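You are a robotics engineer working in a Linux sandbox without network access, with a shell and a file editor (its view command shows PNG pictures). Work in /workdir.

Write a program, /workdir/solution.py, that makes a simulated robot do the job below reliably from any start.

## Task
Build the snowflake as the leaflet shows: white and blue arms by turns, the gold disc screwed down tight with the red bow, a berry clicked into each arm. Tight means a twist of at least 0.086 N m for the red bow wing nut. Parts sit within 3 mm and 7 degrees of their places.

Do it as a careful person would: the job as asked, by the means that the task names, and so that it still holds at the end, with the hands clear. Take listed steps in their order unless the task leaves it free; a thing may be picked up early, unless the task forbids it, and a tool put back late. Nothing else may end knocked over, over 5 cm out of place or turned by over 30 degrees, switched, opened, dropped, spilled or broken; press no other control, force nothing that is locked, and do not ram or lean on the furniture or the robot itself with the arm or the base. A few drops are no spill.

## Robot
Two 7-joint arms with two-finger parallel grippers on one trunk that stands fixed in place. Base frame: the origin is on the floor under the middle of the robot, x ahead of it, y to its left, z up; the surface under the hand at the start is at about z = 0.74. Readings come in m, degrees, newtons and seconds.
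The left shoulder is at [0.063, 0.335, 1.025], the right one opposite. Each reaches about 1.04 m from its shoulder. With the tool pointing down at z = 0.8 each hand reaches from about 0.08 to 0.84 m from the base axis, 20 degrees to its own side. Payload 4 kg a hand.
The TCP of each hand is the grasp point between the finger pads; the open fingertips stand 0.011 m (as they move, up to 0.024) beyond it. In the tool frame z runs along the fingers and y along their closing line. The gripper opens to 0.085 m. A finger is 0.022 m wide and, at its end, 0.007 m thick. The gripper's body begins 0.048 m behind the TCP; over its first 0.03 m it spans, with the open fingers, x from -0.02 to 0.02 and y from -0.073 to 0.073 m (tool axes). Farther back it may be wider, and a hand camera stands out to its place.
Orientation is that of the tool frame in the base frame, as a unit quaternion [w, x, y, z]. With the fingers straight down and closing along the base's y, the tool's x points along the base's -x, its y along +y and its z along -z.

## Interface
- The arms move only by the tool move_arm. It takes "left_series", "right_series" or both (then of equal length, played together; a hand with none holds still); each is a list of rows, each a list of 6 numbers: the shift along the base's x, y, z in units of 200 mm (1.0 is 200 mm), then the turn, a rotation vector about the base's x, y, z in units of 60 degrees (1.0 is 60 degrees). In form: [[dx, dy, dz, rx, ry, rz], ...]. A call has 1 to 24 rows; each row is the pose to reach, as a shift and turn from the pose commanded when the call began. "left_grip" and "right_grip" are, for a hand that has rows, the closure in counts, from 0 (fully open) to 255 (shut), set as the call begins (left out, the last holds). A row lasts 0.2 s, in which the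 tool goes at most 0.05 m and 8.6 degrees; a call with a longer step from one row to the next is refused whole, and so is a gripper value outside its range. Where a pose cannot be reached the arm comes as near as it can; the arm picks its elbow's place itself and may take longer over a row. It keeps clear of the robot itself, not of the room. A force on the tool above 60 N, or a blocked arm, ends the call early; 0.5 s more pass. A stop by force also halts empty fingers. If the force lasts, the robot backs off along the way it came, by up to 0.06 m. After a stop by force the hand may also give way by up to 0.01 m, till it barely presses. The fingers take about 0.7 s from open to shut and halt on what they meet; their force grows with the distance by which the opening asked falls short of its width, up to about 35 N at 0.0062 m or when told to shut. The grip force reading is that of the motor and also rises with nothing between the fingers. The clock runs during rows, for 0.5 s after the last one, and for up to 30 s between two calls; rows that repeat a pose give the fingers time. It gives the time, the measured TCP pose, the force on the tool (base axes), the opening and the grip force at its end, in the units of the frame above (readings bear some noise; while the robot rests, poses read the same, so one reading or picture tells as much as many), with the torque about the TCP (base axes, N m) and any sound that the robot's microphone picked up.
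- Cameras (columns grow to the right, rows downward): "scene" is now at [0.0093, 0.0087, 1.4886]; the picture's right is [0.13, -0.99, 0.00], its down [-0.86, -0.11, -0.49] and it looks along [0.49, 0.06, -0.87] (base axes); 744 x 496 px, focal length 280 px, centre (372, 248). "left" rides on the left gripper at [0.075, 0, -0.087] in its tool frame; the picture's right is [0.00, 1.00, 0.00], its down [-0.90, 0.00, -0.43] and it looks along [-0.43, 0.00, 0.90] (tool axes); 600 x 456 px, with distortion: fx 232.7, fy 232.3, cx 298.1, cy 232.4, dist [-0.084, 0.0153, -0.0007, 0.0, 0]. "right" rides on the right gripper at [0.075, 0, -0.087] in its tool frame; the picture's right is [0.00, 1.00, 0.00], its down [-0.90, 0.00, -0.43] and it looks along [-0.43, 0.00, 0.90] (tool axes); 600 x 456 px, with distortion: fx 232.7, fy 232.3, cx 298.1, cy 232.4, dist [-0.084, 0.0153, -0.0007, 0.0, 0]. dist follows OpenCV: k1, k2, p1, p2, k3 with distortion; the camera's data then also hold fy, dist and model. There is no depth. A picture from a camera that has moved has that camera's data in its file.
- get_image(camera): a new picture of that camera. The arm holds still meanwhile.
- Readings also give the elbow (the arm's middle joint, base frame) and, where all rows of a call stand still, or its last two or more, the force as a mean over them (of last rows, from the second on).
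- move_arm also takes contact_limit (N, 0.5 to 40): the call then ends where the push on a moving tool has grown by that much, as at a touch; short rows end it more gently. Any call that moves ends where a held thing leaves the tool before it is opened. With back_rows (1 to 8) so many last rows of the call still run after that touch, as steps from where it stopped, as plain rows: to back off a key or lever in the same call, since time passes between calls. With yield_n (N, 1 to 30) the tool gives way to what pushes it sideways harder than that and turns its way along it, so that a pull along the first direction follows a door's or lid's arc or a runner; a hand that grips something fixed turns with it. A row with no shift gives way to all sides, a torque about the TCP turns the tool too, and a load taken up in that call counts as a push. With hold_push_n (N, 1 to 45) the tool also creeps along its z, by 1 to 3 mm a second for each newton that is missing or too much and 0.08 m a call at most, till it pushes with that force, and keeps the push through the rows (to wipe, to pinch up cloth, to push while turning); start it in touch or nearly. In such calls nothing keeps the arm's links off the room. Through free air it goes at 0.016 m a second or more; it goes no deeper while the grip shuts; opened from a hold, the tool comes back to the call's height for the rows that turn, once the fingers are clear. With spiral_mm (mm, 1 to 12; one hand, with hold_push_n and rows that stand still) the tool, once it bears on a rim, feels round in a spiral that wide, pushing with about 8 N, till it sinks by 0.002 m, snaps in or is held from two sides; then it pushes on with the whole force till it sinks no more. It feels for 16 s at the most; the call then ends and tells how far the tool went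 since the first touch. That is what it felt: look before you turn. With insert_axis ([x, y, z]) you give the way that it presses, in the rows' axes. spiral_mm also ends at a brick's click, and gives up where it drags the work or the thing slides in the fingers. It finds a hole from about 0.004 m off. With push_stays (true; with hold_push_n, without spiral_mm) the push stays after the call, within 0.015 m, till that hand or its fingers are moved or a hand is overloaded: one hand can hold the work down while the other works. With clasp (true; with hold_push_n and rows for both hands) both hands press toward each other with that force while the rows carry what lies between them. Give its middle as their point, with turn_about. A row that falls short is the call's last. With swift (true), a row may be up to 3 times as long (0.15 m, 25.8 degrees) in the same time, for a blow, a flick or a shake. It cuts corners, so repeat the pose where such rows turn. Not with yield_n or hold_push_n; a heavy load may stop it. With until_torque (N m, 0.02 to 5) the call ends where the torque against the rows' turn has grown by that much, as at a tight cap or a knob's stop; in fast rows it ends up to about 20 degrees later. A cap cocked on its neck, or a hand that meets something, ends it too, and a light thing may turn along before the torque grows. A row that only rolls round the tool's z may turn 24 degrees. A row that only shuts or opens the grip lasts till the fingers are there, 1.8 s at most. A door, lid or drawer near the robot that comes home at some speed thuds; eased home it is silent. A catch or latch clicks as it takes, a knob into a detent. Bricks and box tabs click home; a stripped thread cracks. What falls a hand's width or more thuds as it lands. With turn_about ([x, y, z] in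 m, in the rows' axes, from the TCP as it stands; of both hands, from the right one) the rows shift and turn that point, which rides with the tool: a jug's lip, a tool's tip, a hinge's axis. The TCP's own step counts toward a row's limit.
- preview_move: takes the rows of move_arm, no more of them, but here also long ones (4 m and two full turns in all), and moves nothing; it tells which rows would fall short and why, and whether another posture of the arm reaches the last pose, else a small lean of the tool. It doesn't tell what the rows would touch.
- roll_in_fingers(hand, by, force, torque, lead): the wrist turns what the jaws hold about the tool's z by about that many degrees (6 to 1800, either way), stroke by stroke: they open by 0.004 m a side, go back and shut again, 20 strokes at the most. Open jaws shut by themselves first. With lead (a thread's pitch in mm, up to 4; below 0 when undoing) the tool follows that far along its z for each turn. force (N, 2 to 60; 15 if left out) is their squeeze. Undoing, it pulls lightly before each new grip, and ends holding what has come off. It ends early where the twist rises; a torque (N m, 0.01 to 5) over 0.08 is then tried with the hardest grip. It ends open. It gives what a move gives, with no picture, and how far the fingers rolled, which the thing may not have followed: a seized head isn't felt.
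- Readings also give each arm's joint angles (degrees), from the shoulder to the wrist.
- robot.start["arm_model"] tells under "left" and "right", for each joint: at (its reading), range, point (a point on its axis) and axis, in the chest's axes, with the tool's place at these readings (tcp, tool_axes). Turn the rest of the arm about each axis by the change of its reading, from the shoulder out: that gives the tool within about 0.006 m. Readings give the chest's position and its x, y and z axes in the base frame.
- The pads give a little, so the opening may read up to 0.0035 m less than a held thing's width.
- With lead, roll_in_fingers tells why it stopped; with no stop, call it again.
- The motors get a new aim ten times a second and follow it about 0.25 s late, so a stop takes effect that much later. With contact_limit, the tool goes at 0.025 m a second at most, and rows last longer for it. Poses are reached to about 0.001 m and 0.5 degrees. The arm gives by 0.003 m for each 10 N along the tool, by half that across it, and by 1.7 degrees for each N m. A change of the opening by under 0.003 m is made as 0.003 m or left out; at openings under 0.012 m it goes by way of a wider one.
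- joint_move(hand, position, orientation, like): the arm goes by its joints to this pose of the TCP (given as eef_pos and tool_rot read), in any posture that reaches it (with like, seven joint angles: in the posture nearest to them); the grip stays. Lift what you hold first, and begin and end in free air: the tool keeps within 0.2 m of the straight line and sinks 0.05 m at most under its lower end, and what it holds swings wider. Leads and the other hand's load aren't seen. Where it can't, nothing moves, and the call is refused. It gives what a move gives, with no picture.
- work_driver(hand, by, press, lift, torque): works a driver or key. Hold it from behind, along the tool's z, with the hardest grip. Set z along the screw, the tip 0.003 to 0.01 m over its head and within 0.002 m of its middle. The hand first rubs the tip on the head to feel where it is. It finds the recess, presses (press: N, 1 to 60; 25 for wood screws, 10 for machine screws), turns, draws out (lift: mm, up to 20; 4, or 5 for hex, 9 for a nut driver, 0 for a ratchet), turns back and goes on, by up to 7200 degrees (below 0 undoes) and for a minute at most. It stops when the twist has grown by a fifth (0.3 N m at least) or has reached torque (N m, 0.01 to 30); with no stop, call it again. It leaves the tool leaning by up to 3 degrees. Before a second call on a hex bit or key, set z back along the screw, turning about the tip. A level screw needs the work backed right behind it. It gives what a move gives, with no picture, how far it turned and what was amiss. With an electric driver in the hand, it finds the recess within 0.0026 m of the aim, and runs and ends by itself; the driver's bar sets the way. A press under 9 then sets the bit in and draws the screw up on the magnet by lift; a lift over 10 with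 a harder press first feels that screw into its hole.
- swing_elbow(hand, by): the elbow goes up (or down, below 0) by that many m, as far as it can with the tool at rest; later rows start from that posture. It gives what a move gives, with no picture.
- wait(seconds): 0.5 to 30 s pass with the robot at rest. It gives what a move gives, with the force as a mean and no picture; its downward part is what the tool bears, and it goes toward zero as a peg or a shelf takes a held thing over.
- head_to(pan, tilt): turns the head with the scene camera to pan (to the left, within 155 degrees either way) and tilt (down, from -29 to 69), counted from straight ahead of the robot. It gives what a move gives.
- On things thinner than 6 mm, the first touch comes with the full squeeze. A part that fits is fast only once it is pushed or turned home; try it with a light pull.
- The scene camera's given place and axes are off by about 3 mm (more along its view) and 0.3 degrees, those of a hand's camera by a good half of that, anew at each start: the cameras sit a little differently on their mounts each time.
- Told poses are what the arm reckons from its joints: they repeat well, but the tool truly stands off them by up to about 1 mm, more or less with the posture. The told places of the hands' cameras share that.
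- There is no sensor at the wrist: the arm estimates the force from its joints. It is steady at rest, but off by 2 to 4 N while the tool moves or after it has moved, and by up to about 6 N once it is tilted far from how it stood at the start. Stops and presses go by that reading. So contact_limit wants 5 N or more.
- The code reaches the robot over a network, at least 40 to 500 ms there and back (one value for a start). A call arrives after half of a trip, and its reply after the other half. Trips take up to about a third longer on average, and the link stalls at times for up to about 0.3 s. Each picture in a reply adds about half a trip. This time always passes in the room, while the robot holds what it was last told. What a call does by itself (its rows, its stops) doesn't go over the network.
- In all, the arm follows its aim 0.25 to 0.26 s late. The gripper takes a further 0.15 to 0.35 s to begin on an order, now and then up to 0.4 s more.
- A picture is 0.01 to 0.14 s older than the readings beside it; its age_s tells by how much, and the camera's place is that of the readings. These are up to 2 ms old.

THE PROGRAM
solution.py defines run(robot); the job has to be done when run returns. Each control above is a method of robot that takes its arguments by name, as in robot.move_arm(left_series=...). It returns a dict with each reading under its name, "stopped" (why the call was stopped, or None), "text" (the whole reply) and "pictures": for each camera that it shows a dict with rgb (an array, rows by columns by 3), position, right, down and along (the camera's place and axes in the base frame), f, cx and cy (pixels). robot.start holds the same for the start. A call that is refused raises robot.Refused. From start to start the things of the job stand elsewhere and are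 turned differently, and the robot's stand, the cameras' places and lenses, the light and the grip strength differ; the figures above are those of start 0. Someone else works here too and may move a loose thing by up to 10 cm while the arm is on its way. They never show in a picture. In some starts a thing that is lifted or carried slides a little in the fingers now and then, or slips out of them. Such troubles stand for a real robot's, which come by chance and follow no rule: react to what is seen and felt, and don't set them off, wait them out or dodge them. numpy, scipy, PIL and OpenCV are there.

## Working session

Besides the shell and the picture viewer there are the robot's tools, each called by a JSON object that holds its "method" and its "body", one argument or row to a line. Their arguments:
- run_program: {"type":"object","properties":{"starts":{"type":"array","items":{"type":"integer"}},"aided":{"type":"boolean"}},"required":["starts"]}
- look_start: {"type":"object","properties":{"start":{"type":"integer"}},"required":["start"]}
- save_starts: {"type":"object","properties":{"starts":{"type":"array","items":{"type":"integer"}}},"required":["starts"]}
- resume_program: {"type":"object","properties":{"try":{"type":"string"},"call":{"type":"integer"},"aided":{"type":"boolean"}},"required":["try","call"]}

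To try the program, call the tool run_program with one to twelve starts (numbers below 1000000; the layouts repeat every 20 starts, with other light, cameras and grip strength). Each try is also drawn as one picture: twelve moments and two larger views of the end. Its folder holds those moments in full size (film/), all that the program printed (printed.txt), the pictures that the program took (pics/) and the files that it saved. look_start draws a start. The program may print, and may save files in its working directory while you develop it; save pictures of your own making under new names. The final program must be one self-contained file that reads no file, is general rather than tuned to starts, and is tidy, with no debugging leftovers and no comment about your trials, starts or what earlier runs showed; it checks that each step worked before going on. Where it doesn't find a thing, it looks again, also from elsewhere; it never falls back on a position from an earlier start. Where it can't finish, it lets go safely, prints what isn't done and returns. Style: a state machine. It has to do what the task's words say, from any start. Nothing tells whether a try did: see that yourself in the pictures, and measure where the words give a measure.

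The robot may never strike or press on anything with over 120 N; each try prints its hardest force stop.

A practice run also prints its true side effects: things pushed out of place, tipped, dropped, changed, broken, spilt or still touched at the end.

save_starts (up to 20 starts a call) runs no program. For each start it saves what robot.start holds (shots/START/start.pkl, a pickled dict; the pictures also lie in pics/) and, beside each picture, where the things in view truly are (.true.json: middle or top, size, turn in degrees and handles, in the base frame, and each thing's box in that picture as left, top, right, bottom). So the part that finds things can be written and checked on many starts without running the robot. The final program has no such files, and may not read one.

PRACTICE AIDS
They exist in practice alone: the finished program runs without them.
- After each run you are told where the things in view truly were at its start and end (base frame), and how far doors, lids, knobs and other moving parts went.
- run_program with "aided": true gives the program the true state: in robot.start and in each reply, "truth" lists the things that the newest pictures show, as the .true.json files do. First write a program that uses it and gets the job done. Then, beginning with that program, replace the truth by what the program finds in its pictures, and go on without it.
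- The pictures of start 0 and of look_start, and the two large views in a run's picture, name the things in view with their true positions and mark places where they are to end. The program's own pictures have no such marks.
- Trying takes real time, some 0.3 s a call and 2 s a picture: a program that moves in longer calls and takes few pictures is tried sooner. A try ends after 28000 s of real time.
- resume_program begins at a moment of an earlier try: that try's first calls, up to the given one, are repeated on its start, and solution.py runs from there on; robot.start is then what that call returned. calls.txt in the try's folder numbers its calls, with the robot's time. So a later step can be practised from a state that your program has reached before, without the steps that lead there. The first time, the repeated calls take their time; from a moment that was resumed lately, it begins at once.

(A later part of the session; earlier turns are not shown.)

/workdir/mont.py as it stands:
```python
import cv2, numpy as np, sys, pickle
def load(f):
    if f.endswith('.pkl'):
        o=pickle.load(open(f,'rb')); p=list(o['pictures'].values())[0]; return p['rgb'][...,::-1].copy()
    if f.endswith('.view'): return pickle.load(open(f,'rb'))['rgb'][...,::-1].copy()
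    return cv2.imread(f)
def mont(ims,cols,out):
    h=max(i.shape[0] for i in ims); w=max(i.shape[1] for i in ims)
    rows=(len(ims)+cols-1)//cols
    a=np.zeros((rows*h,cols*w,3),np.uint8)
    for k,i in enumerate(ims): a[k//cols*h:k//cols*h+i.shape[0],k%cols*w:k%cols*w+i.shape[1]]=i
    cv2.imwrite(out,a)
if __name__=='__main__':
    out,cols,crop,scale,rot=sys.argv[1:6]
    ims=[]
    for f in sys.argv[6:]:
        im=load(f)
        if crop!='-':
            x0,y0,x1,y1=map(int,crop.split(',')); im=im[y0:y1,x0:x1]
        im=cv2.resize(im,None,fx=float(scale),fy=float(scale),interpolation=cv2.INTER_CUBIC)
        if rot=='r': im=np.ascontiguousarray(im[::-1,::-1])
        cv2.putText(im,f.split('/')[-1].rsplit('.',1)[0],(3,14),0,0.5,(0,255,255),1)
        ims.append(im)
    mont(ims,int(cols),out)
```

```bash
cd /workdir && cat src/d_find.py src/e_hand.py
```

```text
# ---------------------------------------------------------------- finding things

NEAR = 0.24         # a picture from nearer than this shows a part well enough to grip it


def contrast(view, edges, poses, pixels=1.2):
    """For each pose, how clearly the picture falls across these edges, from -1 to 1."""
    poses = np.asarray(poses)
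    width = pixels * np.linalg.norm(poses[0, :3, 3] - view.eye) / view.focal[0]
    inner, outer = (sample(view.channel(edges.mix), view.project(
        (edges.points + side * width * edges.outward) @ poses[:, :3, :3].transpose(0, 2, 1)
        + poses[:, None, :3, 3])) for side in (-1, 1))
    return np.mean((inner - outer) / (abs(inner - outer) + 15), axis=1)


class TopView:
    """What a picture shows of one level, as if seen from straight above."""
    CELL = 2.8 * MM

    def __init__(self, view, level, limits, hidden):
        self.view = view
        x, y = np.meshgrid(np.arange(*limits[:2], self.CELL), np.arange(*limits[2:], self.CELL), indexing="ij")
        points = np.stack([x, y, np.full_like(x, level)], -1)
        pixels = view.project(points)
        shown = view.shows(pixels, hidden) & (unit(points - view.eye)[..., 2] < -0.5)
        left, top, width, height = cv2.boundingRect(shown.astype(np.uint8))
        part = np.s_[top:top + max(height, 8), left:left + max(width, 8)]
        self.points, self.pixels, self.shown = points[part], pixels[part].astype(np.float32), shown[part]

    def spot(self, edges, yaws, least, spacing, most):
        """Where an outline shows best: up to most poses, at least spacing apart, the clearest first."""
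        image = cv2.remap(self.view.channel(edges.mix), self.pixels, None, cv2.INTER_LINEAR)
        slope = np.stack(np.gradient(cv2.GaussianBlur(image, (0, 0), 0.8)))
        slope *= self.shown / (np.hypot(*slope) + 4)
        half = int(np.linalg.norm(edges.points[:, :2], axis=1).max() / self.CELL) + 2
        scores = []
        for yaw in yaws:
            cells = np.round(apply(turn("z", yaw), edges.points)[:, :2] / self.CELL).astype(int) + half
            stencil = np.zeros((2 * half + 1, 2 * half + 1, 2), np.float32)
            np.add.at(stencil, tuple(cells.T), -apply(turn("z", yaw), edges.outward)[:, :2] / len(cells))
            scores.append(sum(cv2.filter2D(slope[k], -1, stencil[..., k], borderType=cv2.BORDER_CONSTANT)
                              for k in (0, 1)))
        score, yaw = np.max(scores, 0), np.array(yaws)[np.argmax(scores, 0)]
        found = []
        while score.max() > least and len(found) < most:
            cell = np.unravel_index(score.argmax(), score.shape)
            found.append(flat(*self.points[cell], yaw[cell]))
            cv2.circle(score, (int(cell[1]), int(cell[0])), int(spacing / self.CELL), 0, -1)
        return found


def find_board(view):
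    """The poses of the board and the hub in a wide picture; None if they are not there."""
    level = TABLE_Z + BOARD_THICK
    top = TopView(view, level + HUB_TOP, (0.15, 0.9, -0.5, 0.5), None)
    for guess in top.spot(HUB.fixed_edges[0], range(-28, 32, 4), 0.25, 0.05, 4):
        hub = fit([view], HUB, guess, (8, 8, 0.1, 0.1, 0.1, 5), reaches=(2.5, 1.5))
        starts = [flat(*hub.pose[:2, 3], level, heading(hub.pose[:3, 0]) + yaw) for yaw in (-5, -2.5, 0, 2.5, 5)]
        board = best_fit([view], BOARD, starts, (5, 5, 0.1, 0.1, 0.1, 3))
        if board.good(0.45, 0.4):
            return board.pose, placed(board.pose, hub.pose[:3, 3])
    return None


def find_leaflet(view, board):
    """The leaflet's pose behind the board; None if it is not there."""
    poses = [board @ flat(x, y, -BOARD_THICK, yaw) for x in np.arange(0.22, 0.45, 0.012)
             for y in np.arange(-0.3, 0.3, 0.012) for yaw in range(-30, 31, 3)]
    scores = contrast(view, LEAFLET.fixed_edges[0], poses, 2.5)
    slack = (15, 15, 8, 0.3, 0.3, 4)
    rough = best_fit([view], LEAFLET, [poses[i] for i in np.argsort(-scores)[:10]], slack).pose
    near = [rough @ shift(x * MM, y * MM) for x in range(-9, 10, 3) for y in range(-9, 10, 3)]
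    leaflet = best_fit([view], LEAFLET, near, slack, reaches=(2, 1.5))
    upright = flat(*leaflet.pose[:2, 3], TABLE_Z, heading(leaflet.pose[:3, 0]))
    return upright if leaflet.good(0.55, 0.5) else None


def colour_at(view, points):
    pixels = view.project(points)
    return np.array([np.median(sample(view.rgb[..., k], pixels)) for k in range(3)])


def lying(position, azimuth, dip=0.0):
    """The pose of a berry whose stem points to that azimuth and dips by that angle."""
    return flat(*position, azimuth + 180) @ turn("y", 90 - dip)


def tilt_of(pose):
    return angle_between(pose[:3, 2], UP)


@dataclass(eq=False)
class Thing:
    kind: str
    pose: np.ndarray
    distance: float = 0.0       # from the camera that measured it
    troubles: int = 0

    @property
    def position(self):
        return self.pose[:3, 3]

    @property
    def pieces(self):
        return [apply(self.pose, piece) for piece in SHAPES[self.kind].pieces]

    def same_as(self, other):
        return self.kind == other.kind and apart(self.position, other.position) < (11 if self.kind == "berry" else 22) * MM


class Finder:
    """Finds the loose parts in one picture."""

    def __init__(self, view, bench, hidden):
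        self.view, self.bench, self.hidden = view, bench, hidden
        x, y = bench.board[:2, 3]
        self.top = TopView(view, bench.board[2, 3] + 12 * MM, (x - 0.24, x + 0.42, y - 0.68, y + 0.68), hidden)

    def all(self):
        things = []
        for kind, pose in self.arms() + self.discs() + self.red_things():
            thing = Thing(kind, pose, np.linalg.norm(pose[:3, 3] - self.view.eye))
            if not any(thing.same_as(other) for other in things):
                things.append(thing)
        return things

    def resting(self, shape, guesses, height, radius, yaw_slack=8.0):
        """Fits a shape whose origin is height over what it lies on, trying the levels round about."""
        pixel = self.view.project(guesses[0][:3, 3])
        levels = self.bench.levels(guesses[0][:3, 3], radius)
        slack = (5, 5, 4, 10, 10, yaw_slack) if len(levels) > 1 else (5, 5, 0.4, 0.7, 0.7, yaw_slack)
        starts = [placed(guess, self.view.on_level(pixel, level + height)) for level in levels for guess in guesses]
        return best_fit([self.view], shape, starts, slack, hidden=[self.hidden], reaches=(6, 4, 3, 2, 1.5))

    def arms(self):
        found = []
        for kind, shape in ARMS.items():
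            for guess in self.top.spot(shape.fixed_edges[0], range(0, 360, 8), 0.33, 30 * MM, 8):
                red, _, blue = colour_at(self.view, apply(guess, np.outer([-30, -20, -10, 0, 20, 30], [MM, 0, 0])))
                if (blue - red > 0.2 * (blue + red)) == (kind == "blue"):
                    arm = self.resting(shape, [guess], ARM_THICK, 50 * MM)
                    if arm.good(0.55, 0.6):
                        found.append((kind, arm.pose))
        return found

    def discs(self):
        guesses = self.top.spot(circle_edges(DISC_RADIUS, 0, GOLD, 60), [0], 0.4, 50 * MM, 2)
        fits = [self.resting(DISC, [guess], 0.0, 45 * MM, 0.01) for guess in guesses]
        return [("disc", disc.pose) for disc in fits if disc.good(0.5, 0.5)][:1]

    def red_things(self):
        red = self.view.channel(RED)
        mask = (red > 22) & (red > 0.4 * self.view.channel(WHITE)) & (self.hidden == 0)
        count, labels = cv2.connectedComponents(mask.astype(np.uint8))
        found = []
        for label in range(1, count):
            pixels = np.argwhere(labels == label)[:, ::-1]
            middle = self.view.on_level(pixels.mean(0), self.top.points[0, 0, 2])
            sight = middle - self.view.eye
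            radius = BALL_RADIUS * self.view.focal[0] / (sight @ self.view.axes[:, 2])
            balls = len(pixels) / (np.pi * radius ** 2) * (unit(sight) @ self.view.axes[:, 2])
            if not 0.35 < balls < 7 or np.linalg.norm(self.top.points[self.top.shown] - middle, axis=1).min() > 0.005:
                continue
            if balls > 1.6:
                bow = self.bow(pixels, middle)
                if bow.good(0.55, 0.6):
                    found.append(("bow", bow.pose))
                    pixels = pixels[self.view.shows(pixels, self.view.cover(Thing("bow", bow.pose).pieces))]
            found += [("berry", berry.pose) for berry in map(self.berry, self.ball_centres(pixels, radius))
                      if berry.matches[0] > 0.5 and berry.seen > 0.5]
        return found

    def ball_centres(self, pixels, radius):
        """The middles of the round patches of that radius that make up a blob."""
        mask = np.zeros(self.hidden.shape, np.uint8)
        mask[pixels[:, 1], pixels[:, 0]] = 1
        depth = cv2.GaussianBlur(cv2.distanceTransform(mask, cv2.DIST_L2, 5), (0, 0), radius / 5)
        centres = []
        while depth.max() > 0.45 * radius:
            centres.append(cv2.minMaxLoc(depth)[3])
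            cv2.circle(depth, centres[-1], int(1.6 * radius), 0, -1)
        return centres

    def bow(self, pixels, middle):
        """The bow on its foot, on a side or on its head."""
        spread = np.cov(np.array([self.view.on_level(p, middle[2])[:2] for p in pixels[::len(pixels) // 60 + 1]]).T)
        yaw = heading(np.linalg.eigh(spread)[1][:, 1])
        fits = []
        for roll, handicap in ((0, 0.0), (90, 0.03), (-90, 0.03), (180, 0.06)):
            pose = flat(*middle, yaw) @ turn("x", roll) @ shift(z=-BOW_HEIGHT / 2)
            bow = self.resting(BOW, [pose], pose[2, 3] - middle[2] + BOW_HEIGHT / 2, 25 * MM)
            fits.append((bow.match - handicap, bow))
        return max(fits, key=lambda option: option[0])[1]

    def berry(self, pixel):
        """A berry that stands in the rack or lies on one of the levels round about."""
        view, fits = self.view, []
        options = dict(reaches=(3, 2, 1.5), hidden=[self.hidden])
        standing = view.on_level(pixel, self.bench.board[2, 3] + RACK_TOP + BERRY_SEAT)
        if self.bench.over_rack(standing):
            berry = fit([view], BERRY, shift(*standing), (3, 3, 0.3, 0.01, 0.01, 0.01), **options)
            fits.append((berry.matches[0] + 0.7, berry))
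        for level in self.bench.levels(standing, 20 * MM):
            ball = view.on_level(pixel, level + BALL_RADIUS)
            if level not in self.bench.levels(ball, 3 * MM):
                continue
            for dip, handicap in ((0, 0.0), (RESTING_DIP, 0.0), (-35, 0.25)):
                poses = [lying(ball, azimuth, dip) for azimuth in range(0, 360, 8)]
                scores = contrast(view, BERRY.flanks, poses)
                berry = fit([view], BERRY, poses[scores.argmax()], (3, 3, 0.4, 2, 2, 10), **options)
                fits.append((sum(berry.matches) + 0.2 * scores.max() - handicap, berry))
        return max(fits, key=lambda option: option[0], default=(0, Fit(np.eye(4), 0, 0, [0, 0])))[1]


# ---------------------------------------------------------------- the robot

class Setback(Exception):
    """A step did not work out; the job looks again and retries."""


class Linkage:
    """An arm's kinematics, to choose postures that keep clear of limits and singularities."""
    UPPER_ARM, FOREARM, WRIST = 0.4207, 0.3143, 0.3095

    def __init__(self, model, chest):
        self.rest = np.radians(model["at"])
        self.limits = np.radians(model["range"])
        self.axes = unit(model["axis"])
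        self.points = np.array(model["point"]) + chest
        self.tcp = np.array(model["tcp"]) + chest
        self.tool_axes = Rotation.from_matrix(np.array(model["tool_axes"]).T).as_matrix()
        self.shoulder = self.points[1]
        self.stretched, axes, _ = self.forward(np.zeros(7))
        self.signs = np.sign(axes.sum(1))

    def forward(self, q):
        """The tool's pose, and each joint's axis and a point on it."""
        rotation, offset = np.eye(3), np.zeros(3)
        axes, points = np.empty((7, 3)), np.empty((7, 3))
        for i, joint in enumerate(Rotation.from_rotvec(self.axes * (q - self.rest)[:, None]).as_matrix()):
            axes[i], points[i] = rotation @ self.axes[i], rotation @ self.points[i] + offset
            rotation = rotation @ joint
            offset = points[i] - rotation @ self.points[i]
        tool = shift(*(rotation @ self.tcp + offset))
        tool[:3, :3] = rotation @ self.tool_axes
        return tool, axes, points

    def solve(self, pose, q):
        """The joints near q that reach a pose, limits aside; None if there are none."""
        for _ in range(14):
            tool, axes, points = self.forward(q)
            error = np.r_[(pose - tool)[:3, 3], 0.3 * np.radians(turn_between(tool, pose))]
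            if np.linalg.norm(error) < 1 * MM:
                return q
            jacobian = np.vstack([np.cross(axes, tool[:3, 3] - points).T, 0.3 * axes.T])
            jacobian[:, 2] *= 0.3
            step = jacobian.T @ np.linalg.solve(jacobian @ jacobian.T + 2e-5 * np.eye(6), error)
            step[2] *= 0.3
            q = q + step * min(1.0, 0.7 / abs(step).max())
        return None

    def posture(self, pose):
        """The joints that reach a pose with the elbow up; None if it is out of reach."""
        wrist = pose[:3, 3] - self.WRIST * pose[:3, 2]
        reach = wrist - self.shoulder
        cosine = (reach @ reach - self.UPPER_ARM ** 2 - self.FOREARM ** 2) / (2 * self.UPPER_ARM * self.FOREARM)
        if abs(cosine) > 1 or wrist[0] < 0.2:
            return None
        bend, swing = np.arccos(cosine), np.arctan2(reach[1], reach[0])
        lift = (np.arctan2(np.hypot(*reach[:2]), reach[2])
                - np.arctan2(self.FOREARM * np.sin(bend), self.UPPER_ARM + self.FOREARM * cosine))
        forearm = turn("z", np.degrees(swing)) @ turn("y", np.degrees(lift + bend))
        m = forearm[:3, :3].T @ pose[:3, :3] @ self.stretched[:3, :3].T
        wrist_joints = np.arctan2(m[1, 2], m[0, 2]), np.arccos(np.clip(m[2, 2], -1, 1)), np.arctan2(m[2, 1], -m[2, 0])
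        return np.r_[swing, lift, 0.0, bend, wrist_joints] * self.signs

    def strain(self, q):
        """How awkward a posture is: about 0 for an easy one, infinite for one that is not to be used."""
        if q is None:
            return np.inf
        rooms = np.degrees(np.minimum(q - self.limits[:, 0], self.limits[:, 1] - q))
        rooms[3] *= 3
        elbow, wrist, swivel = np.degrees(q[3]), abs(np.degrees(q[5])), np.sin(q[1]) * np.sin(q[2])
        if rooms.min() < 6 or elbow < 20 or abs(swivel) > 0.75:
            return np.inf
        return (max(0, 35 - rooms.min()) / 12 + max(0, 45 - elbow) / 12 + max(0, 30 - wrist) / 8
                + 4 * swivel ** 2 + max(0, abs(q[4]) - 1.6) ** 2)


def blend(a, b, share, extra_yaw=0.0):
    """A pose on the way from a to b: it swings about the vertical, by extra_yaw more, and tilts."""
    x, y, z, w = Rotation.from_matrix(b[:3, :3] @ a[:3, :3].T).as_quat(canonical=True)
    yaw = np.degrees(2 * np.arctan2(z, w))
    tilt = turn_between(a, turn("z", -yaw) @ b)
    pose = turn("z", (yaw + extra_yaw) * share) @ spin(tilt * share) @ a
    return placed(pose, a[:3, 3] + (b - a)[:3, 3] * share)


def line(a, b, step=0.04, extra_yaw=0.0):
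    """The poses of the rows that lead from a to b."""
    swing = 8 * np.linalg.norm(turn_between(a, blend(a, b, 1 / 8, extra_yaw)))
    count = max(1, int(np.ceil(np.linalg.norm((b - a)[:3, 3]) / step)), int(np.ceil(swing / 7.8)))
    return [blend(a, b, (i + 1) / count, extra_yaw) for i in range(count)]


class Hand:
    """One arm with its gripper and camera. aim is the pose that it was last told to hold."""

    def __init__(self, robot, name, readings):
        self.robot, self.name, self.readings = robot, name, readings
        self.side = 1 if name == "left" else -1
        self.linkage = Linkage(readings["arm_model"][name], np.array(readings["chest position"]))
        self.aim = self.pose
        self.mount = inverse(self.pose) @ View(readings["pictures"][name]).pose
        self.mount_error = np.zeros(3)
        self.load = None
        self.heard = ""

    def reading(self, key):
        return np.array(self.readings[f"{self.name}_{key}"], float)

    @property
    def pose(self):
        pose = shift(*self.reading("eef_pos"))
        pose[:3, :3] = Rotation.from_quat(np.roll(self.reading("tool_rot"), -1)).as_matrix()
        return pose

    @property
    def gap(self):
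        return float(self.reading("finger_gap"))

    @property
    def joints(self):
        return np.radians(self.reading("joint angles"))

    def strain(self, pose):
        return self.linkage.strain(self.linkage.posture(pose))

    def easy_yaw(self, position):
        """The yaw of a hand pointing down at which its last joint is in the middle of its range."""
        return 180 + heading(np.asarray(position)[:2] - self.linkage.shoulder[:2])

    def call(self, control, **arguments):
        reply = getattr(self.robot, control)(**arguments)
        self.readings.update(reply)
        self.heard += " ".join(row for row in reply["text"].split("\n") if row.startswith("heard"))
        return reply

    def look(self):
        picture = dict(self.robot.get_image(camera=self.name)["pictures"][self.name])
        picture["position"] = picture["position"] - self.pose[:3, :3] @ self.mount_error
        return View(picture, shift(*-self.mount_error) @ self.mount, self.gap)

    def follow(self, poses, gap=None, **options):
        """Runs through the poses, one to a row. Returns why it was stopped, or None."""
        if gap is not None:
            options[f"{self.name}_grip"] = int(np.clip(round(256 - gap / 0.0851 * 255), 0, 255))
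        while poses:
            count = 1
            while count < min(24, len(poses)) and np.linalg.norm(turn_between(self.aim, poses[count])) < 165:
                count += 1
            batch, poses = poses[:count], poses[count:]
            options[f"{self.name}_series"] = [
                [*(pose - self.aim)[:3, 3] / 0.2, *turn_between(self.aim, pose) / 60] for pose in batch]
            stopped = self.call("move_arm", **options)["stopped"]
            options.pop(f"{self.name}_grip", None)
            self.aim = self.pose if stopped or "hold_push_n" in options else batch[-1]
            if stopped:
                return stopped
        return None

    def move(self, pose, step=0.04, **options):
        """Moves in a straight line through free air."""
        stopped = self.follow(line(self.aim, pose, step), **options)
        if stopped:
            raise Setback(f"the {self.name} hand was stopped: {stopped}")

    def rise(self, height, **options):
        self.move(shift(z=height) @ self.aim, 0.015, **options)

    def sink(self, depth, force, step=4 * MM):
        """Goes down till it has gone that deep or meets that force. Returns how far it has gone."""
        start = self.pose[2, 3]
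        self.follow(line(self.aim, shift(z=-depth) @ self.aim, step), contact_limit=force)
        return start - self.pose[2, 3]

    def roll(self, angle, lead=0.0):
        """Turns about the vertical, following a right-hand thread with that lead."""
        count = int(np.ceil(abs(angle) / 20))
        angles = np.arange(1, count + 1) * angle / count
        return self.follow([placed(turn("z", a) @ self.aim, self.aim[:3, 3] + UP * lead * a / 360) for a in angles])

    def grip(self, gap):
        self.follow([self.aim], gap)
        return self.gap

    def settle(self, pose, within=0.6 * MM):
        """Moves to a pose nearby and takes out what the joints' friction leaves of the way."""
        for _ in range(3):
            miss = (pose - self.pose)[:3, 3]
            swing = turn_between(self.pose, pose)
            if np.linalg.norm(miss) < within and np.linalg.norm(swing) < 0.8:
                return
            self.move(placed(spin(swing) @ self.aim, self.aim[:3, 3] + miss), 0.015)
            self.aim = self.pose if np.linalg.norm((self.aim - self.pose)[:3, 3]) > 1 * MM else self.aim

    def path_strain(self, poses):
        """How awkward the arm gets if it follows these poses from its present posture."""
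        q, worst, strain = self.joints, 0.0, np.inf
        for pose in poses:
            q, previous = self.linkage.solve(pose, q), q
            if q is None or abs(q - previous).max() > 0.9:
                return np.inf
            strain = self.linkage.strain(q)
            worst = max(worst, min(strain, 12.0))
        return strain + 0.3 * worst

    def repose(self, pose):
        """Goes to a pose in free air by the joints, into the posture with the elbow up."""
        x, y, z, w = Rotation.from_matrix(pose[:3, :3]).as_quat()
        try:
            reply = self.call("joint_move", hand=self.name, position=pose[:3, 3].tolist(), orientation=[w, x, y, z],
                              like=np.degrees(self.linkage.posture(pose)).tolist())
        except self.robot.Refused:
            return
        self.aim = self.pose if reply["stopped"] else pose
```

```bash
cd /workdir && cat src/f_bench.py src/g_plan.py
```

```text
# ---------------------------------------------------------------- what is on the table

COUNTS = {"white": 3, "blue": 3, "disc": 1, "bow": 1, "berry": 6}


class Relief:
    """The heights of everything on the table, seen from above."""
    CELL = 1.5 * MM
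    CORNER = np.array([0.0, -0.9])

    def __init__(self):
        self.heights = np.full((800, 1200), TABLE_Z, np.float32)

    def add(self, pieces, margin=0.0):
        for piece in pieces:
            widened = (piece[:, None, :2] + ring(margin, 0, 8)[:, :2]).reshape(-1, 2)
            hull = cv2.convexHull(np.round((widened - self.CORNER)[:, ::-1] / self.CELL).astype(np.int32))
            left, top, width, height = cv2.boundingRect(hull)
            part = self.heights[max(top, 0):max(top + height, 0), max(left, 0):max(left + width, 0)]
            if part.size:
                layer = cv2.fillConvexPoly(np.zeros_like(part), hull - [max(left, 0), max(top, 0)], piece[:, 2].max())
                np.maximum(part, layer, out=part)
        return self

    def at(self, points):
        cells = np.round((points[..., :2] - self.CORNER) / self.CELL).astype(int)
        return self.heights[cells[..., 0].clip(0, 799), cells[..., 1].clip(0, 1199)]

    def room(self, points):
        """How high the lowest of these points stays over what lies under it."""
        return float((points[..., 2] - self.at(points)).min())


class Bench:
    """The board, the hub and the leaflet, the parts that are built in and those that lie loose."""

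    def __init__(self, board, hub, leaflet):
        self.board, self.hub, self.leaflet = board, hub, leaflet
        self.built = {}
        self.loose = []

    def over_rack(self, point):
        x, y, _ = apply(inverse(self.board), point)
        return abs(x - np.mean(RACK_BOX[:2])) < 5 * MM and RACK_BOX[2] < y < RACK_BOX[3]

    def levels(self, point, radius):
        """The heights of the faces within a radius of a point on which a thing may lie."""
        def outside(limits):
            x, y, _ = apply(inverse(self.board), point)
            return max(limits[0] - x, x - limits[1], limits[2] - y, y - limits[3])

        top = self.board[2, 3]
        flake = ARM_SEAT + 48 * MM if self.built else 48 * MM
        faces = [(top - BOARD_THICK, outside(BOARD_BOX) > -radius),
                 (top, outside(BOARD_BOX) < radius and outside(RACK_BOX) > -radius),
                 (top + RACK_TOP, outside(RACK_BOX) < radius),
                 (top + ARM_THICK, apart(point, self.hub[:3, 3]) < flake + radius)]
        return [height for height, near in faces if near]

    def leaflet_pieces(self):
        return [apply(self.leaflet, piece) for piece in LEAFLET.pieces]

    def relief(self, margin, without=None):
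        """The heights with every thing widened by a margin, and the leaflet by more."""
        relief = Relief().add(self.leaflet_pieces(), margin + 15 * MM)
        relief.add([apply(self.board, piece) for piece in BOARD.pieces], margin)
        relief.add([apply(self.hub, piece) for piece in HUB.pieces], margin)
        for thing in self.loose + list(self.built.values()):
            if thing is not without:
                relief.add(thing.pieces, margin)
        return relief

    def observe(self, view, held=None):
        """Brings the loose things up to date with a picture. Returns those that it shows."""
        hidden = view.fingers | view.cover(self.leaflet_pieces()[::15] + (held.pieces if held else []), 3)
        hidden |= view.cover([np.vstack(self.leaflet_pieces())], 3)
        found = [new for new in Finder(view, self, hidden).all()
                 if not any(new.same_as(old) for old in self.built.values())]
        for old in list(self.loose):
            twin = next((new for new in found if new.same_as(old)), None)
            if twin is None and self.plain_to_see(old, view, hidden):
                self.loose.remove(old)
            elif twin is not None:
                if twin.distance < 1.25 * old.distance or twin.distance < NEAR:
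                    old.pose, old.distance = twin.pose, twin.distance
                found[found.index(twin)] = old
        self.loose = found + [old for old in self.loose if old not in found]
        for kind, count in COUNTS.items():
            count -= sum(thing.kind == kind for thing in self.built.values())
            for stale in self.of_kind(kind)[count:]:
                self.loose.remove(stale)
        return found

    def plain_to_see(self, thing, view, hidden):
        sight = unit(thing.position - view.eye)
        near_enough = np.linalg.norm(thing.position - view.eye) < max(NEAR, 1.1 * thing.distance)
        return near_enough and sight[2] < -0.7 and view.shows(view.project(np.vstack(thing.pieces)), hidden, 12).all()

    def of_kind(self, kind):
        return [thing for thing in self.loose if thing.kind == kind]


# ---------------------------------------------------------------- choosing hand, grasp and place

@dataclass
class Grasp:
    tool: np.ndarray
    opening: float
    squeezes: tuple         # the openings to ask for, one after the other
    widths: tuple           # the least and the most that the opening reads with the thing held
    cost: float = 0.0
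    builds: bool = False    # the thing can be built in with this grasp
    true: bool = True       # the thing keeps its attitude as the fingers close


def holding(point, orientation, in_tool):
    """The pose of that orientation which has a point at the place in_tool, given in mm."""
    return placed(orientation, point - orientation[:3, :3] @ in_tool * MM)


def arm_grasps(pose):
    """Lightly across the ends of the long branches; else across the tail or the short branches."""
    for yaw, cost in ((0, 0.0), (180, 1.0)):
        for lean, high in ((0, 6), (0, 9), (0, 12), (0, 15), (-14, 8), (14, 8)):
            tool = holding(apply(pose, [0, 0, (high - 20) * MM]), pose @ pointing_down(yaw, lean), [0, 0, 20])
            for opening in (57, 53):
                extra = abs(lean) / 10 + (high - 6) / 4 + (57 - opening) / 4
                yield Grasp(tool, opening * MM, (48 * MM, 45 * MM), (38 * MM, 49 * MM), cost + extra, True)
    for yaw, (x, width), high in product((0, 180), ((-24, 16), (31, 37)), (10, 16)):
        tool = pose @ shift(x * MM, 0, high * MM) @ pointing_down(yaw)
        yield Grasp(tool, (width + 9) * MM, ((width - 4) * MM,), ((width - 9) * MM, (width + 2) * MM), 3 + high / 10)


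def disc_grasps(pose):
    for yaw in range(0, 360, 20):
        for lean in (0, -12, 12):
            tool = holding(apply(pose, [0, 0, (9 + abs(lean) / 10) * MM]), pose @ pointing_down(yaw, lean), [0, 0, 20])
            yield Grasp(tool, 42 * MM, (26 * MM,), (27 * MM, 31 * MM), abs(lean) / 8, True)


def bow_grasps(pose):
    """By the wings' ends, from above or from a side to turn it over; else across the knot."""
    middle = apply(pose, [0, 0, BOW_HEIGHT / 2])
    by_wings = dict(opening=53 * MM, squeezes=(39 * MM,), widths=(40.3 * MM, 44.5 * MM))
    level = turn("z", heading(pose[:3, 0]))
    level = turn_onto(level[:3, 0], pose[:3, 0]) @ level
    if tilt_of(pose) < 40:
        for yaw in (90, -90):
            for depth in (19.3, 21.3):
                tool = holding(middle, pose @ pointing_down(yaw), [0, 0, depth])
                yield Grasp(tool, cost=(depth - 19.3) / 2, builds=True, **by_wings)
    for yaw, lean in product((90, -90), (-25, 0, 25, 40, 50)):
        yield Grasp(holding(middle, level @ pointing_down(yaw, lean), [-0.11 * lean, 0, 19.3]), cost=1.0, **by_wings)
    for yaw, lean, offset in product((0, 180), (0, -15, 15), (0, -6, 6)):
        tool = holding(middle, (pose if tilt_of(pose) < 40 else level) @ pointing_down(yaw, lean), [offset, 0, 20.5])
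        yield Grasp(tool, 23 * MM, (10 * MM,), (11.3 * MM, 17 * MM), 2 + abs(lean) / 10 + abs(offset) / 8)


def berry_grasps(pose):
    """By the ball: along the stem if it stands or lies dipped; else from above, to lay it down anew."""
    ball = pose[:3, 3]
    by_ball = dict(opening=24 * MM, squeezes=(12 * MM,), widths=(13.8 * MM, 18 * MM))
    if tilt_of(pose) < 30:
        for yaw in range(0, 360, 20):
            for lean in (0, -18, 18):
                tool = holding(ball, pointing_down(yaw, lean), [-0.3 * lean, 0, 19.5 + abs(lean) / 25])
                yield Grasp(tool, cost=abs(lean) / 15, builds=True, **by_ball)
        return
    azimuth = heading(-pose[:3, 2])
    if tilt_of(pose) < 90 - RESTING_DIP / 2:
        yield Grasp(holding(ball, pointing_down(azimuth + 180, 55), [-5.8, 0, 20.2]), builds=True, **by_ball)
    for yaw, way in ((azimuth + 180, 1), (azimuth, -1)):
        for offset in (3, 0, -4, -7):
            for lean in (0, -15, 15):
                tool = holding(ball, pointing_down(yaw, lean), [way * offset, 0, 20])
                yield Grasp(tool, cost=(1 - way) / 4 + (3 - offset) / 8 + abs(lean) / 10, **by_ball)
    for swing in range(15, 360, 15):
        orientation = pointing_down(azimuth + swing)
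        across = np.vstack([apply(pose, piece) - ball for piece in BERRY.pieces]) @ orientation[:3, 1] / MM
        for offset, lean in ((0, 0), (-4, 0), (4, 0), (-7, 0), (7, 0), (3, -20), (-3, 20)):
            tool = holding(ball, orientation @ turn("y", lean), [offset, -(across.max() + across.min()) / 2, 19])
            cost = 3 + abs(offset) / 5 + abs(lean) / 20
            yield Grasp(tool, (np.ptp(across) + 8) * MM, (12 * MM,), (13.5 * MM, 29 * MM), cost, true=False)


GRASPS = {"white": arm_grasps, "blue": arm_grasps, "disc": disc_grasps, "bow": bow_grasps, "berry": berry_grasps}
SLOTS = {"white": (0, 2, 4), "blue": (1, 3, 5)}


def slot_pose(hub, slot):
    return hub @ turn("z", 60 * slot) @ shift(ARM_SEAT, 0, ARM_THICK - HUB_TOP)


def homes_of(bench, kind):
    """The free places of a kind of part in the snowflake, each with the poses that it allows."""
    if kind in SLOTS:
        homes = {("arm", slot): [slot_pose(bench.hub, slot)] for slot in SLOTS[kind]}
    elif kind == "berry":
        arms = [bench.built["arm", slot].pose if ("arm", slot) in bench.built else slot_pose(bench.hub, slot)
                for slot in range(6)]
        homes = {("berry", slot): [flat(*apply(arm, [ARM_HOLE, 0, BERRY_SEAT]), yaw) for yaw in range(0, 360, 20)]
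                 for slot, arm in enumerate(arms)}
    else:
        height = ARM_THICK - HUB_TOP + (DISC_HEIGHT if kind == "bow" else 0)
        homes = {(kind, 0): [flat(*apply(bench.hub, [0, 0, height]), yaw) for yaw in range(0, 360, 20)]}
    return {key: poses for key, poses in homes.items() if key not in bench.built}


def lies_in(thing, bench, key):
    """Whether a loose thing lies where a part, or the fingers that bring it, have to go."""
    points = np.vstack(thing.pieces)
    if key[0] == "arm":
        x, y, _ = apply(inverse(slot_pose(bench.hub, key[1])), points).T
        return bool(np.any((x > -50 * MM) & (x < 56 * MM) & (abs(y) < np.where(x < 20 * MM, 46 * MM, 27 * MM))))
    middle = apply(slot_pose(bench.hub, key[1]), [ARM_HOLE, 0, 0]) if key[0] == "berry" else bench.hub[:3, 3]
    near = np.hypot(*(points - middle)[:, :2].T) < (25 if key[0] == "berry" else 42) * MM
    return bool(np.any(near & (points[:, 2] > bench.hub[2, 3] + 3 * MM)))


def attitudes(thing, true):
    """How a thing may be laid down, if its grasp holds it true: (pose at release, pose at rest, cost)."""
    if thing.kind in SLOTS:
        return [(shift(z=ARM_THICK),) * 2 + (0.0,)]
    if thing.kind == "disc":
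        return [(np.eye(4),) * 2 + (0.0,)]
    if thing.kind == "bow":
        def rolled(angle):
            half = BOW_HEIGHT / 2
            return shift(z=half * (1 + 0.8 * abs(np.sin(np.radians(angle * 2))) / 2)) @ turn("x", angle) @ shift(z=-half)
        return [(rolled(rest + short), rolled(rest), abs(short) / 10)
                for rest in (0, 90, -90) for short in (0, 15, -15)]
    ball = [0, 0, BALL_RADIUS + 0.5 * MM]
    dip = min(90 - tilt_of(thing.pose), RESTING_DIP)
    options = [(lying(ball, 0, dip), lying(ball, 0, 0), 0.0)]
    return options + [(lying(ball, 0, RESTING_DIP + 2), lying(ball, 0, RESTING_DIP), 0.0)] * true


@dataclass
class Plan:
    cost: float
    thing: Thing = None
    hand: Hand = None
    grasp: Grasp = None
    place: np.ndarray = None        # the thing's pose at release
    key: tuple = None               # its place in the snowflake; None if it is only laid down


NO_PLAN = Plan(np.inf)


def cheapest(plans):
    return min(plans, key=lambda plan: plan.cost, default=NO_PLAN)


class Planner:
    """Weighs the ways to move one thing, by the arms' postures and the room that the hands have."""
    CLEAR = 0.5 * MM
    DROPS = {"white": 1 * MM, "blue": 1 * MM, "disc": 1 * MM, "bow": 6 * MM, "berry": 2.5 * MM}

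    def __init__(self, bench, hands, thing):
        self.bench, self.hands, self.thing = bench, hands, thing
        self.reliefs = [bench.relief(margin * MM, thing) for margin in (1.5, 3.0, 5.5)]
        self.chance = np.random.default_rng(thing.troubles)
        self.home_strains = {}

    def crowding(self, tool, grasp, drop=0.0):
        """The cost of the room that the hand lacks, and by how much it has to stay higher."""
        cloud = apply(tool, hand_cloud(grasp.opening, np.mean(grasp.widths)))
        rooms = np.array([relief.room(cloud) for relief in self.reliefs])
        higher = max(0.0, self.CLEAR - rooms[0])
        if higher > drop:
            return np.inf, 0.0
        return 1.2 * np.sum(rooms + higher < self.CLEAR / 2) + higher / (2 * MM), higher

    def picks(self, builds):
        """The possible picks as plans without a place, the cheapest first."""
        plans = []
        for grasp in GRASPS[self.thing.kind](self.thing.pose):
            if grasp.builds or not builds:
                cost = grasp.cost + self.crowding(grasp.tool, grasp)[0] + 3 * self.thing.troubles * self.chance.random()
                for hand in self.hands if np.isfinite(cost) else ():
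                    way = 3 * np.linalg.norm((grasp.tool - hand.aim)[:3, 3]) + np.linalg.norm(turn_between(grasp.tool, hand.aim)) / 300
                    plans.append(Plan(cost + way + hand.strain(grasp.tool), self.thing, hand, grasp))
        return sorted((plan for plan in plans if np.isfinite(plan.cost)), key=lambda plan: plan.cost)

    def placing(self, pick, options):
        """Completes a pick with the best of the options, each a (cost, pose, key)."""
        from_thing = inverse(self.thing.pose) @ pick.grasp.tool
        best = NO_PLAN
        for cost, pose, key in options:
            if pick.cost + cost >= best.cost:
                continue
            cost += pick.cost + pick.hand.strain(pose @ from_thing)
            if cost < best.cost:
                crowding, higher = self.crowding(pose @ from_thing, pick.grasp, self.DROPS[self.thing.kind])
                place = pose if key else shift(z=higher) @ pose
                best = cheapest([best, Plan(cost + crowding, self.thing, pick.hand, pick.grasp, place, key)])
        return best

    def building(self):
        """The best way to build the thing in at once."""
        others = [thing for thing in self.bench.loose if thing is not self.thing]
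        options = [(0.0, pose, key) for key, poses in homes_of(self.bench, self.thing.kind).items()
                   if not any(lies_in(thing, self.bench, key) for thing in others) for pose in poses]
        best = NO_PLAN
        for pick in self.picks(builds=True):
            if pick.cost < best.cost:
                best = cheapest([best, self.placing(pick, options)])
        return best

    def laying(self, picks=None):
        """The best way to lay the thing down in the clear, so that it can be built in from there."""
        best, options = NO_PLAN, {}
        for pick in picks or self.picks(builds=False):
            true = pick.grasp.true
            if true not in options:
                options[true] = self.clear_places(true)
            if options[true] and pick.cost + options[true][0][0] < best.cost:
                best = cheapest([best, self.placing(pick, options[true])])
        return best

    def clear_places(self, true):
        """The options for laying the thing down, the cheapest first."""
        bench, kind = self.bench, self.thing.kind
        wide = bench.relief(22 * MM, self.thing)
        options = []
        for x in np.arange(-0.09, 0.125, 0.035):
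            for y in np.outer([1, -1], [0.165, 0.2, 0.235, 0.27, 0.305, 0.44, 0.48]).ravel():
                spot = apply(bench.board, [x, y, 0])
                spot[2] = bench.levels(spot, 0.0)[0]
                for yaw in range(0, 360, 30):
                    for release, rest, cost in attitudes(self.thing, true):
                        there = Thing(kind, flat(*spot, yaw) @ rest)
                        outline = apply(there.pose, CLOUDS[kind])
                        if np.all(abs(wide.at(outline) - spot[2]) < MM) and np.hypot(*(outline - bench.hub[:3, 3]).T[:2]).min() > 0.135:
                            cost += 3 * apart(spot, self.thing.position) + (abs(y) > 0.4) + self.onward(there)
                            options.append((cost + self.thing.troubles * self.chance.random(), flat(*spot, yaw) @ release, None))
        return sorted(options, key=lambda option: option[0])

    def onward(self, thing):
        """Roughly what it would cost to build a thing in from where it lies."""
        best = 12 + 20 * apart(thing.position, self.bench.hub[:3, 3])
        grasps = (grasp for grasp in GRASPS[thing.kind](thing.pose) if grasp.cost <= 1)
        for index, grasp in enumerate(takewhile(lambda grasp: grasp.builds, grasps)):
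            for hand in self.hands:
                if (hand, index) not in self.home_strains:
                    from_thing = inverse(thing.pose) @ grasp.tool
                    self.home_strains[hand, index] = min(
                        hand.strain(pose @ from_thing) for poses in homes_of(self.bench, thing.kind).values() for pose in poses)
                cost = grasp.cost + self.home_strains[hand, index]
                if cost < best:
                    cost += hand.strain(grasp.tool)
                    best = min(best, cost + self.crowding(grasp.tool, grasp)[0]) if cost < best else best
        return best


def next_move(bench, hands, kind, things):
    """What to do next to get one of these things of a kind built in."""
    planners = [Planner(bench, hands, thing) for thing in things]
    best = cheapest(planner.building() for planner in planners)
    if best.cost < 7:
        return best
    in_the_way = min(([thing for thing in bench.loose if lies_in(thing, bench, key) and [thing] != things]
                      for key in homes_of(bench, kind)), key=len)
    if in_the_way:
        planners = [Planner(bench, hands, thing) for thing in in_the_way]
    for planner in sorted(planners, key=lambda planner: cheapest(planner.picks(builds=False)).cost):
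        plan = planner.laying()
        if np.isfinite(plan.cost):
            return plan if plan.cost + 2 < best.cost else best
    return best
```

```bash
cd /workdir && cat build.sh py dev.py && cat x/lib.py && cat x/e17.py && cat x/t10.py && ls x runs
```

```text
#!/bin/bash
# ./build.sh            -> the real program
# ./build.sh exp.py     -> the program with an experiment appended (its run() wins)
cd /workdir
cat src/[a-z]_*.py > solution.py
for f in "$@"; do cat x/lib.py "$f" >> solution.py; done
python3 -m py_compile solution.py && wc -l solution.py
PYTHONPATH=/workdir:$PYTHONPATH OMP_NUM_THREADS=1 OPENBLAS_NUM_THREADS=1 exec python3 "$@"
import glob, pickle, json, time
exec(''.join(open(f).read() for f in sorted(glob.glob('/workdir/src/[a-y]_*.py'))))
from mont import mont
np.set_printoptions(precision=4, suppress=True, linewidth=170)
NOM=np.eye(4); NOM[:3,:3]=Rotation.from_matrix(np.array([[0,1,0],[-0.9026,0,-0.4305],[-0.4305,0,0.9026]]).T).as_matrix(); NOM[:3,3]=[0.075,0,-0.087]
def pview(p,gap=0.085,hand=True): return View(p,NOM if hand else None,gap)
def pk(f,gap=0.085):
    o=pickle.load(open(f,'rb')); return pview(list(o['pictures'].values())[0],gap)
def png(f,gap=0.085):
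    p=json.load(open(f[:-4]+'.json')); p['rgb']=cv2.imread(f)[...,::-1]; return pview(p,gap,'scene' not in f)
def desc(P): return '%s rv%s'%((P[:3,3]*1000).round(2),Rotation.from_matrix(P[:3,:3]).as_euler('ZYX',degrees=True).round(2))
def overlay(v,items,scale=4,size=None,mask=False,centre=None):
    pts=[]
    for shape,pose in items:
        for e in shape.edges(apply(inverse(pose),v.eye)): pts.append(v.project(apply(pose,e.points)))
    allp=np.vstack(pts) if pts else np.array([centre]); c=(allp.min(0)+allp.max(0))/2 if centre is None else np.array(centre)
    size=size or int((allp.max(0)-allp.min(0)).max()+20)
    x0,y0=np.round(c-size/2).astype(int)
    M=np.array([[scale,0,-x0*scale],[0,scale,-y0*scale]],float)
    rgb=v.rgb.copy()
    if mask: rgb[v.fingers>0,0]+=70
    im=cv2.warpAffine(rgb.clip(0,255).astype(np.uint8)[...,::-1],M,(int(size*scale),int(size*scale)),flags=cv2.INTER_CUBIC)
    for p in (allp if pts else []): cv2.circle(im,tuple(np.round((p-[x0,y0])*scale*16).astype(int)),12,(0,255,0),-1,cv2.LINE_AA,4)
    return im
def vw(f):
    v=View.__new__(View); v.__dict__=pickle.load(open(f,'rb')); v.rgb=v.rgb.astype(np.float32); return v
NOMASK=np.zeros((456,600),np.uint8)
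def run_dir(n): return [d for d in sorted(glob.glob(f'/workdir/runs/0[12][09]_start{n}')) if glob.glob(d+'/right_c2.view')][-1]
def truth(n):
    out=[]
    for f in glob.glob(f'/workdir/shots/{n%20}/pics/*.true.json'):
        t=json.load(open(f))
        for x in t['things']:
            if not any(o['name']==x['name'] and np.allclose(o['centre'],x['centre']) for o in out): out.append(x)
    return out
def calibrated(n):
    d=run_dir(n); hub=[x for x in truth(n) if 'hub' in x['name']][0]['centre']; out={}
    for h in ('left','right'):
        vs=[vw(f'{d}/{h}_c{i}.view') for i in range(3)]
        fs=[best_fit([v],HUB,[flat(hub[0]+a,hub[1]+b,.766) for a in (-.003,.003) for b in (-.003,.003)],(4,4,3,.5,.5,3)) for v in vs]
        A=np.vstack([np.c_[np.eye(3)[:,:2],v.tool[:3,:3]] for v in vs]); y=np.concatenate([f.pose[:3,3]-[0,0,.766] for f in fs])
        s=np.linalg.lstsq(A,y,rcond=None)[0]
        for k in ('s0','s1','c0','c1','c2'):
            v=vw(f'{d}/{h}_{k}.view'); v.eye=v.eye-v.tool[:3,:3]@s[2:]; v.pose[:3,3]=v.eye; out[h[0]+k]=v
    return out,hub
KIND={'white snowflake arm':'white','blue snowflake arm':'blue','gold cover disc':'disc','red berry peg':'berry','red bow wing nut':'bow'}
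def middle(t):
    return apply(t.pose,{'white':[.0021,0,-.009],'blue':[.0021,0,-.009],'disc':[0,0,.007],'bow':[0,0,.007],'berry':[0,0,-.0057]}[t.kind])
def compare(things,tr,tol=.003):
    out=[]; left=list(things)
    for x in tr:
        k=KIND.get(x['name'])
        if not k: continue
        c=[t for t in left if t.kind==k and apart(middle(t),x['centre'])<.025]
        if not c: out.append(f"MISS {k} {x['centre']}"); continue
        t=min(c,key=lambda t:apart(middle(t),x['centre'])); left.remove(t)
        e=middle(t)-x['centre']; dt=tilt_of(t.pose)-x['tilt']
        if np.linalg.norm(e)>tol or abs(dt)>8: out.append(f"{k} {x['centre']} err {(e*1000).round(1)} tilt {tilt_of(t.pose):.0f}/{x['tilt']}")
    return out+[f'EXTRA {t.kind} {t.position}' for t in left]
def true_bench(n):
    tr=truth(n); hub=[x for x in tr if 'hub' in x['name']][0]['centre']
    B=Bench(flat(*hub[:2],.749),flat(*hub[:2],.766),flat(hub[0]+.29,hub[1],.74))
    for x in tr:
        k=KIND.get(x['name'])
        if not k: continue
        c=np.array(x['centre'])
        if k in SLOTS: P=flat(*c,x['yaw']+90)@shift(-.0021,0,.009)
        elif k=='disc': P=flat(*c)@shift(z=-.007)
        elif k=='bow': P=flat(*c,x['yaw'])@turn('x',90 if x['tilt']>60 else 0)@shift(z=-.007)
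        elif x['tilt']<10: P=shift(*c)@shift(z=.0057)
        else: P=lying(c,BAZ(x['yaw']),90-x['tilt'])@shift(z=.0057)
        B.loose.append(Thing(k,P,.2))
    return B
BAZ=lambda y:y

import pickle
np.set_printoptions(precision=4, suppress=True, linewidth=170)
def desc(P): return '%s ypr%s'%((P[:3,3]*1000).round(2),Rotation.from_matrix(P[:3,:3]).as_euler('ZYX',degrees=True).round(2))
def hands_for(robot,start):
    readings=dict(pickle.load(open(f'/workdir/shots/{start}/start.pkl','rb')))
    hands={n:Hand(robot,n,readings) for n in ('left','right')}
    readings.update({k:v for k,v in robot.start.items() if k!='pictures'})
    if 'clock' not in robot.start: readings.update(robot.wait(seconds=0.5))
    for h in hands.values(): h.aim=h.pose
    return hands['left'],hands['right']
def rep(h,tag=''):
    r=h.readings; n=h.name
    print(tag,'t',r['clock'],(h.pose[:3,3]*1000).round(1),'F',r[n+'_force'],'T',r[n+'_wrist_torque'],'gap',r[n+'_finger_gap'],'gf',r[n+'_grip_force'],'stop',r['stopped'],[v for k,v in r.items() if 'sound' in k])
    for k in [k for k in r if 'sound' in k]: del r[k]
def keep(v,name):
    pickle.dump(dict(v.__dict__,channels={},rgb=v.rgb.astype(np.uint8)),open(name+'.view','wb'))
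    return v
NOMASK=np.zeros((456,600),np.uint8)
HUBS=[(.378,0),(.578,-.1),(.528,.05),(.378,-.05),(.378,-.05),(.378,.05),(.478,-.15),(.478,-.05),(.528,-.05),(.378,0),(.428,-.05),(.528,-.15),(.428,-.1),(.428,0),(.378,-.05),(.478,-.1),(.378,-.1),(.428,0),(.478,-.05),(.428,-.05)]
def run(robot):
    readings=dict(robot.start)
    key=lambda s: np.r_[s['left_joint angles'],s['right_joint angles'],s['head pan, tilt']]
    n=min(range(20),key=lambda i:np.abs(key(pickle.load(open(f'/workdir/shots/{i}/start.pkl','rb')))-key(readings)).sum())
    hub=HUBS[n]
    hands=[Hand(robot,n,readings) for n in ('left','right')]
    def park(h):
        P=placed(pointing_down(180),[.36,.45*h.side,1.0]); h.travel(P,1.0,gap=0.085)
        q,c=h.linkage.posture(P)
        if h.linkage.strain(h.joints)>c+0.5: h.repose(P,q)
    for h in sorted(hands,key=lambda h:-h.pose[1,3]*h.side): park(h)
    hands[0].call('head_to',pan=0,tilt=52)
    o=robot.get_image(camera='scene'); keep(View(o['pictures']['scene']),'scene')
    for h in hands:
        for i,(dx,dy) in enumerate([(0.0,.33),(-.09,.12)]):
            h.travel(placed(pointing_down(180,10),[hub[0]+dx,hub[1]+dy*h.side,1.02]),1.0); keep(h.look(),f'{h.name}_s{i}')
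        nat=180+heading(np.array(hub)-h.linkage.shoulder[:2])
        for i,yaw in enumerate((nat-80,nat,nat+80)):
            h.travel(placed(pointing_down(yaw),[hub[0],hub[1],.83]),.83,gap=0.085); keep(h.look(),f'{h.name}_c{i}')
        park(h)
    print(n,readings['clock'])
from dev import *
import sys
for n in map(int,sys.argv[1:]):
    s=pickle.load(open(f'shots/{n}/start.pkl','rb')); hands=[Hand(None,k,s) for k in ('left','right')]
    for h in hands: h.aim=placed(pointing_down(180),[.36,.45*h.side,1.0])
    B=true_bench(n)
    if n<12: B.leaflet,L=pickle.load(open(f"x/B{n}.pkl","rb")); B.loose=[Thing(k,p,.2) for k,p in L]
    out=[]; t=time.time()
    for kind in COUNTS:
        for it in range(20):
            if not B.of_kind(kind): break
            p=next_move(B,hands,kind,B.of_kind(kind))
            if not np.isfinite(p.cost): out.append(f'**FAIL {kind} {[t.position for t in B.of_kind(kind)]}'); break
            out.append(f"{p.thing.kind[:3]}{p.hand.name[0].upper()}{p.key[1] if p.key else '>'}{'' if p.grasp.true else '!'}:{p.cost:.0f}")
            B.loose.remove(p.thing)
            for h in hands: h.aim=placed(pointing_down(180),[.36,.45*h.side,1.0])
            p.hand.aim=shift(z=.04)@p.place@inverse(p.thing.pose)@p.grasp.tool
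            if p.key: B.built[p.key]=Thing(p.thing.kind,p.place)
            else:
                P=p.place; k=p.thing.kind; z=B.levels(P[:3,3],0)[0]
                if k=='berry': P=lying([*P[:2,3],z+.0077],heading(-P[:3,2]),17 if tilt_of(P)<80 else 0)
                if k=='bow' and tilt_of(P)<40: P=flat(*P[:2,3],z,heading(P[:3,0]))
                B.loose.append(Thing(k,P,.2))
    print(n,f'{time.time()-t:.0f}s',' '.join(out),flush=True)
runs:
002_start0
003_start0
004_start0
005_start0
006_start0
007_start0
008_start0
009_start0
010_start0
011_start0
012_start0
013_start0
014_start0
015_start0
016_start0
017_start0
018_start0
019_start0
019_start1
019_start2
019_start3
019_start4
019_start5
019_start6
019_start7
019_start8
019_start9
020_start0
020_start1
020_start10
020_start11
020_start2
020_start7
020_start8
020_start9

x:
B0.pkl
B1.pkl
B10.pkl
B11.pkl
B2.pkl
B3.pkl
B4.pkl
B5.pkl
B6.pkl
B7.pkl
B8.pkl
B9.pkl
W.pkl
e10.py
e11.py
e12.py
e13.py
e14.py
e15.py
e16.py
e17.py
e6.py
e7.py
e8.py
e9.py
lib.py
t10.py
t11.py
t5.py
t6.py
t7.py
t8.py
t9.py
```

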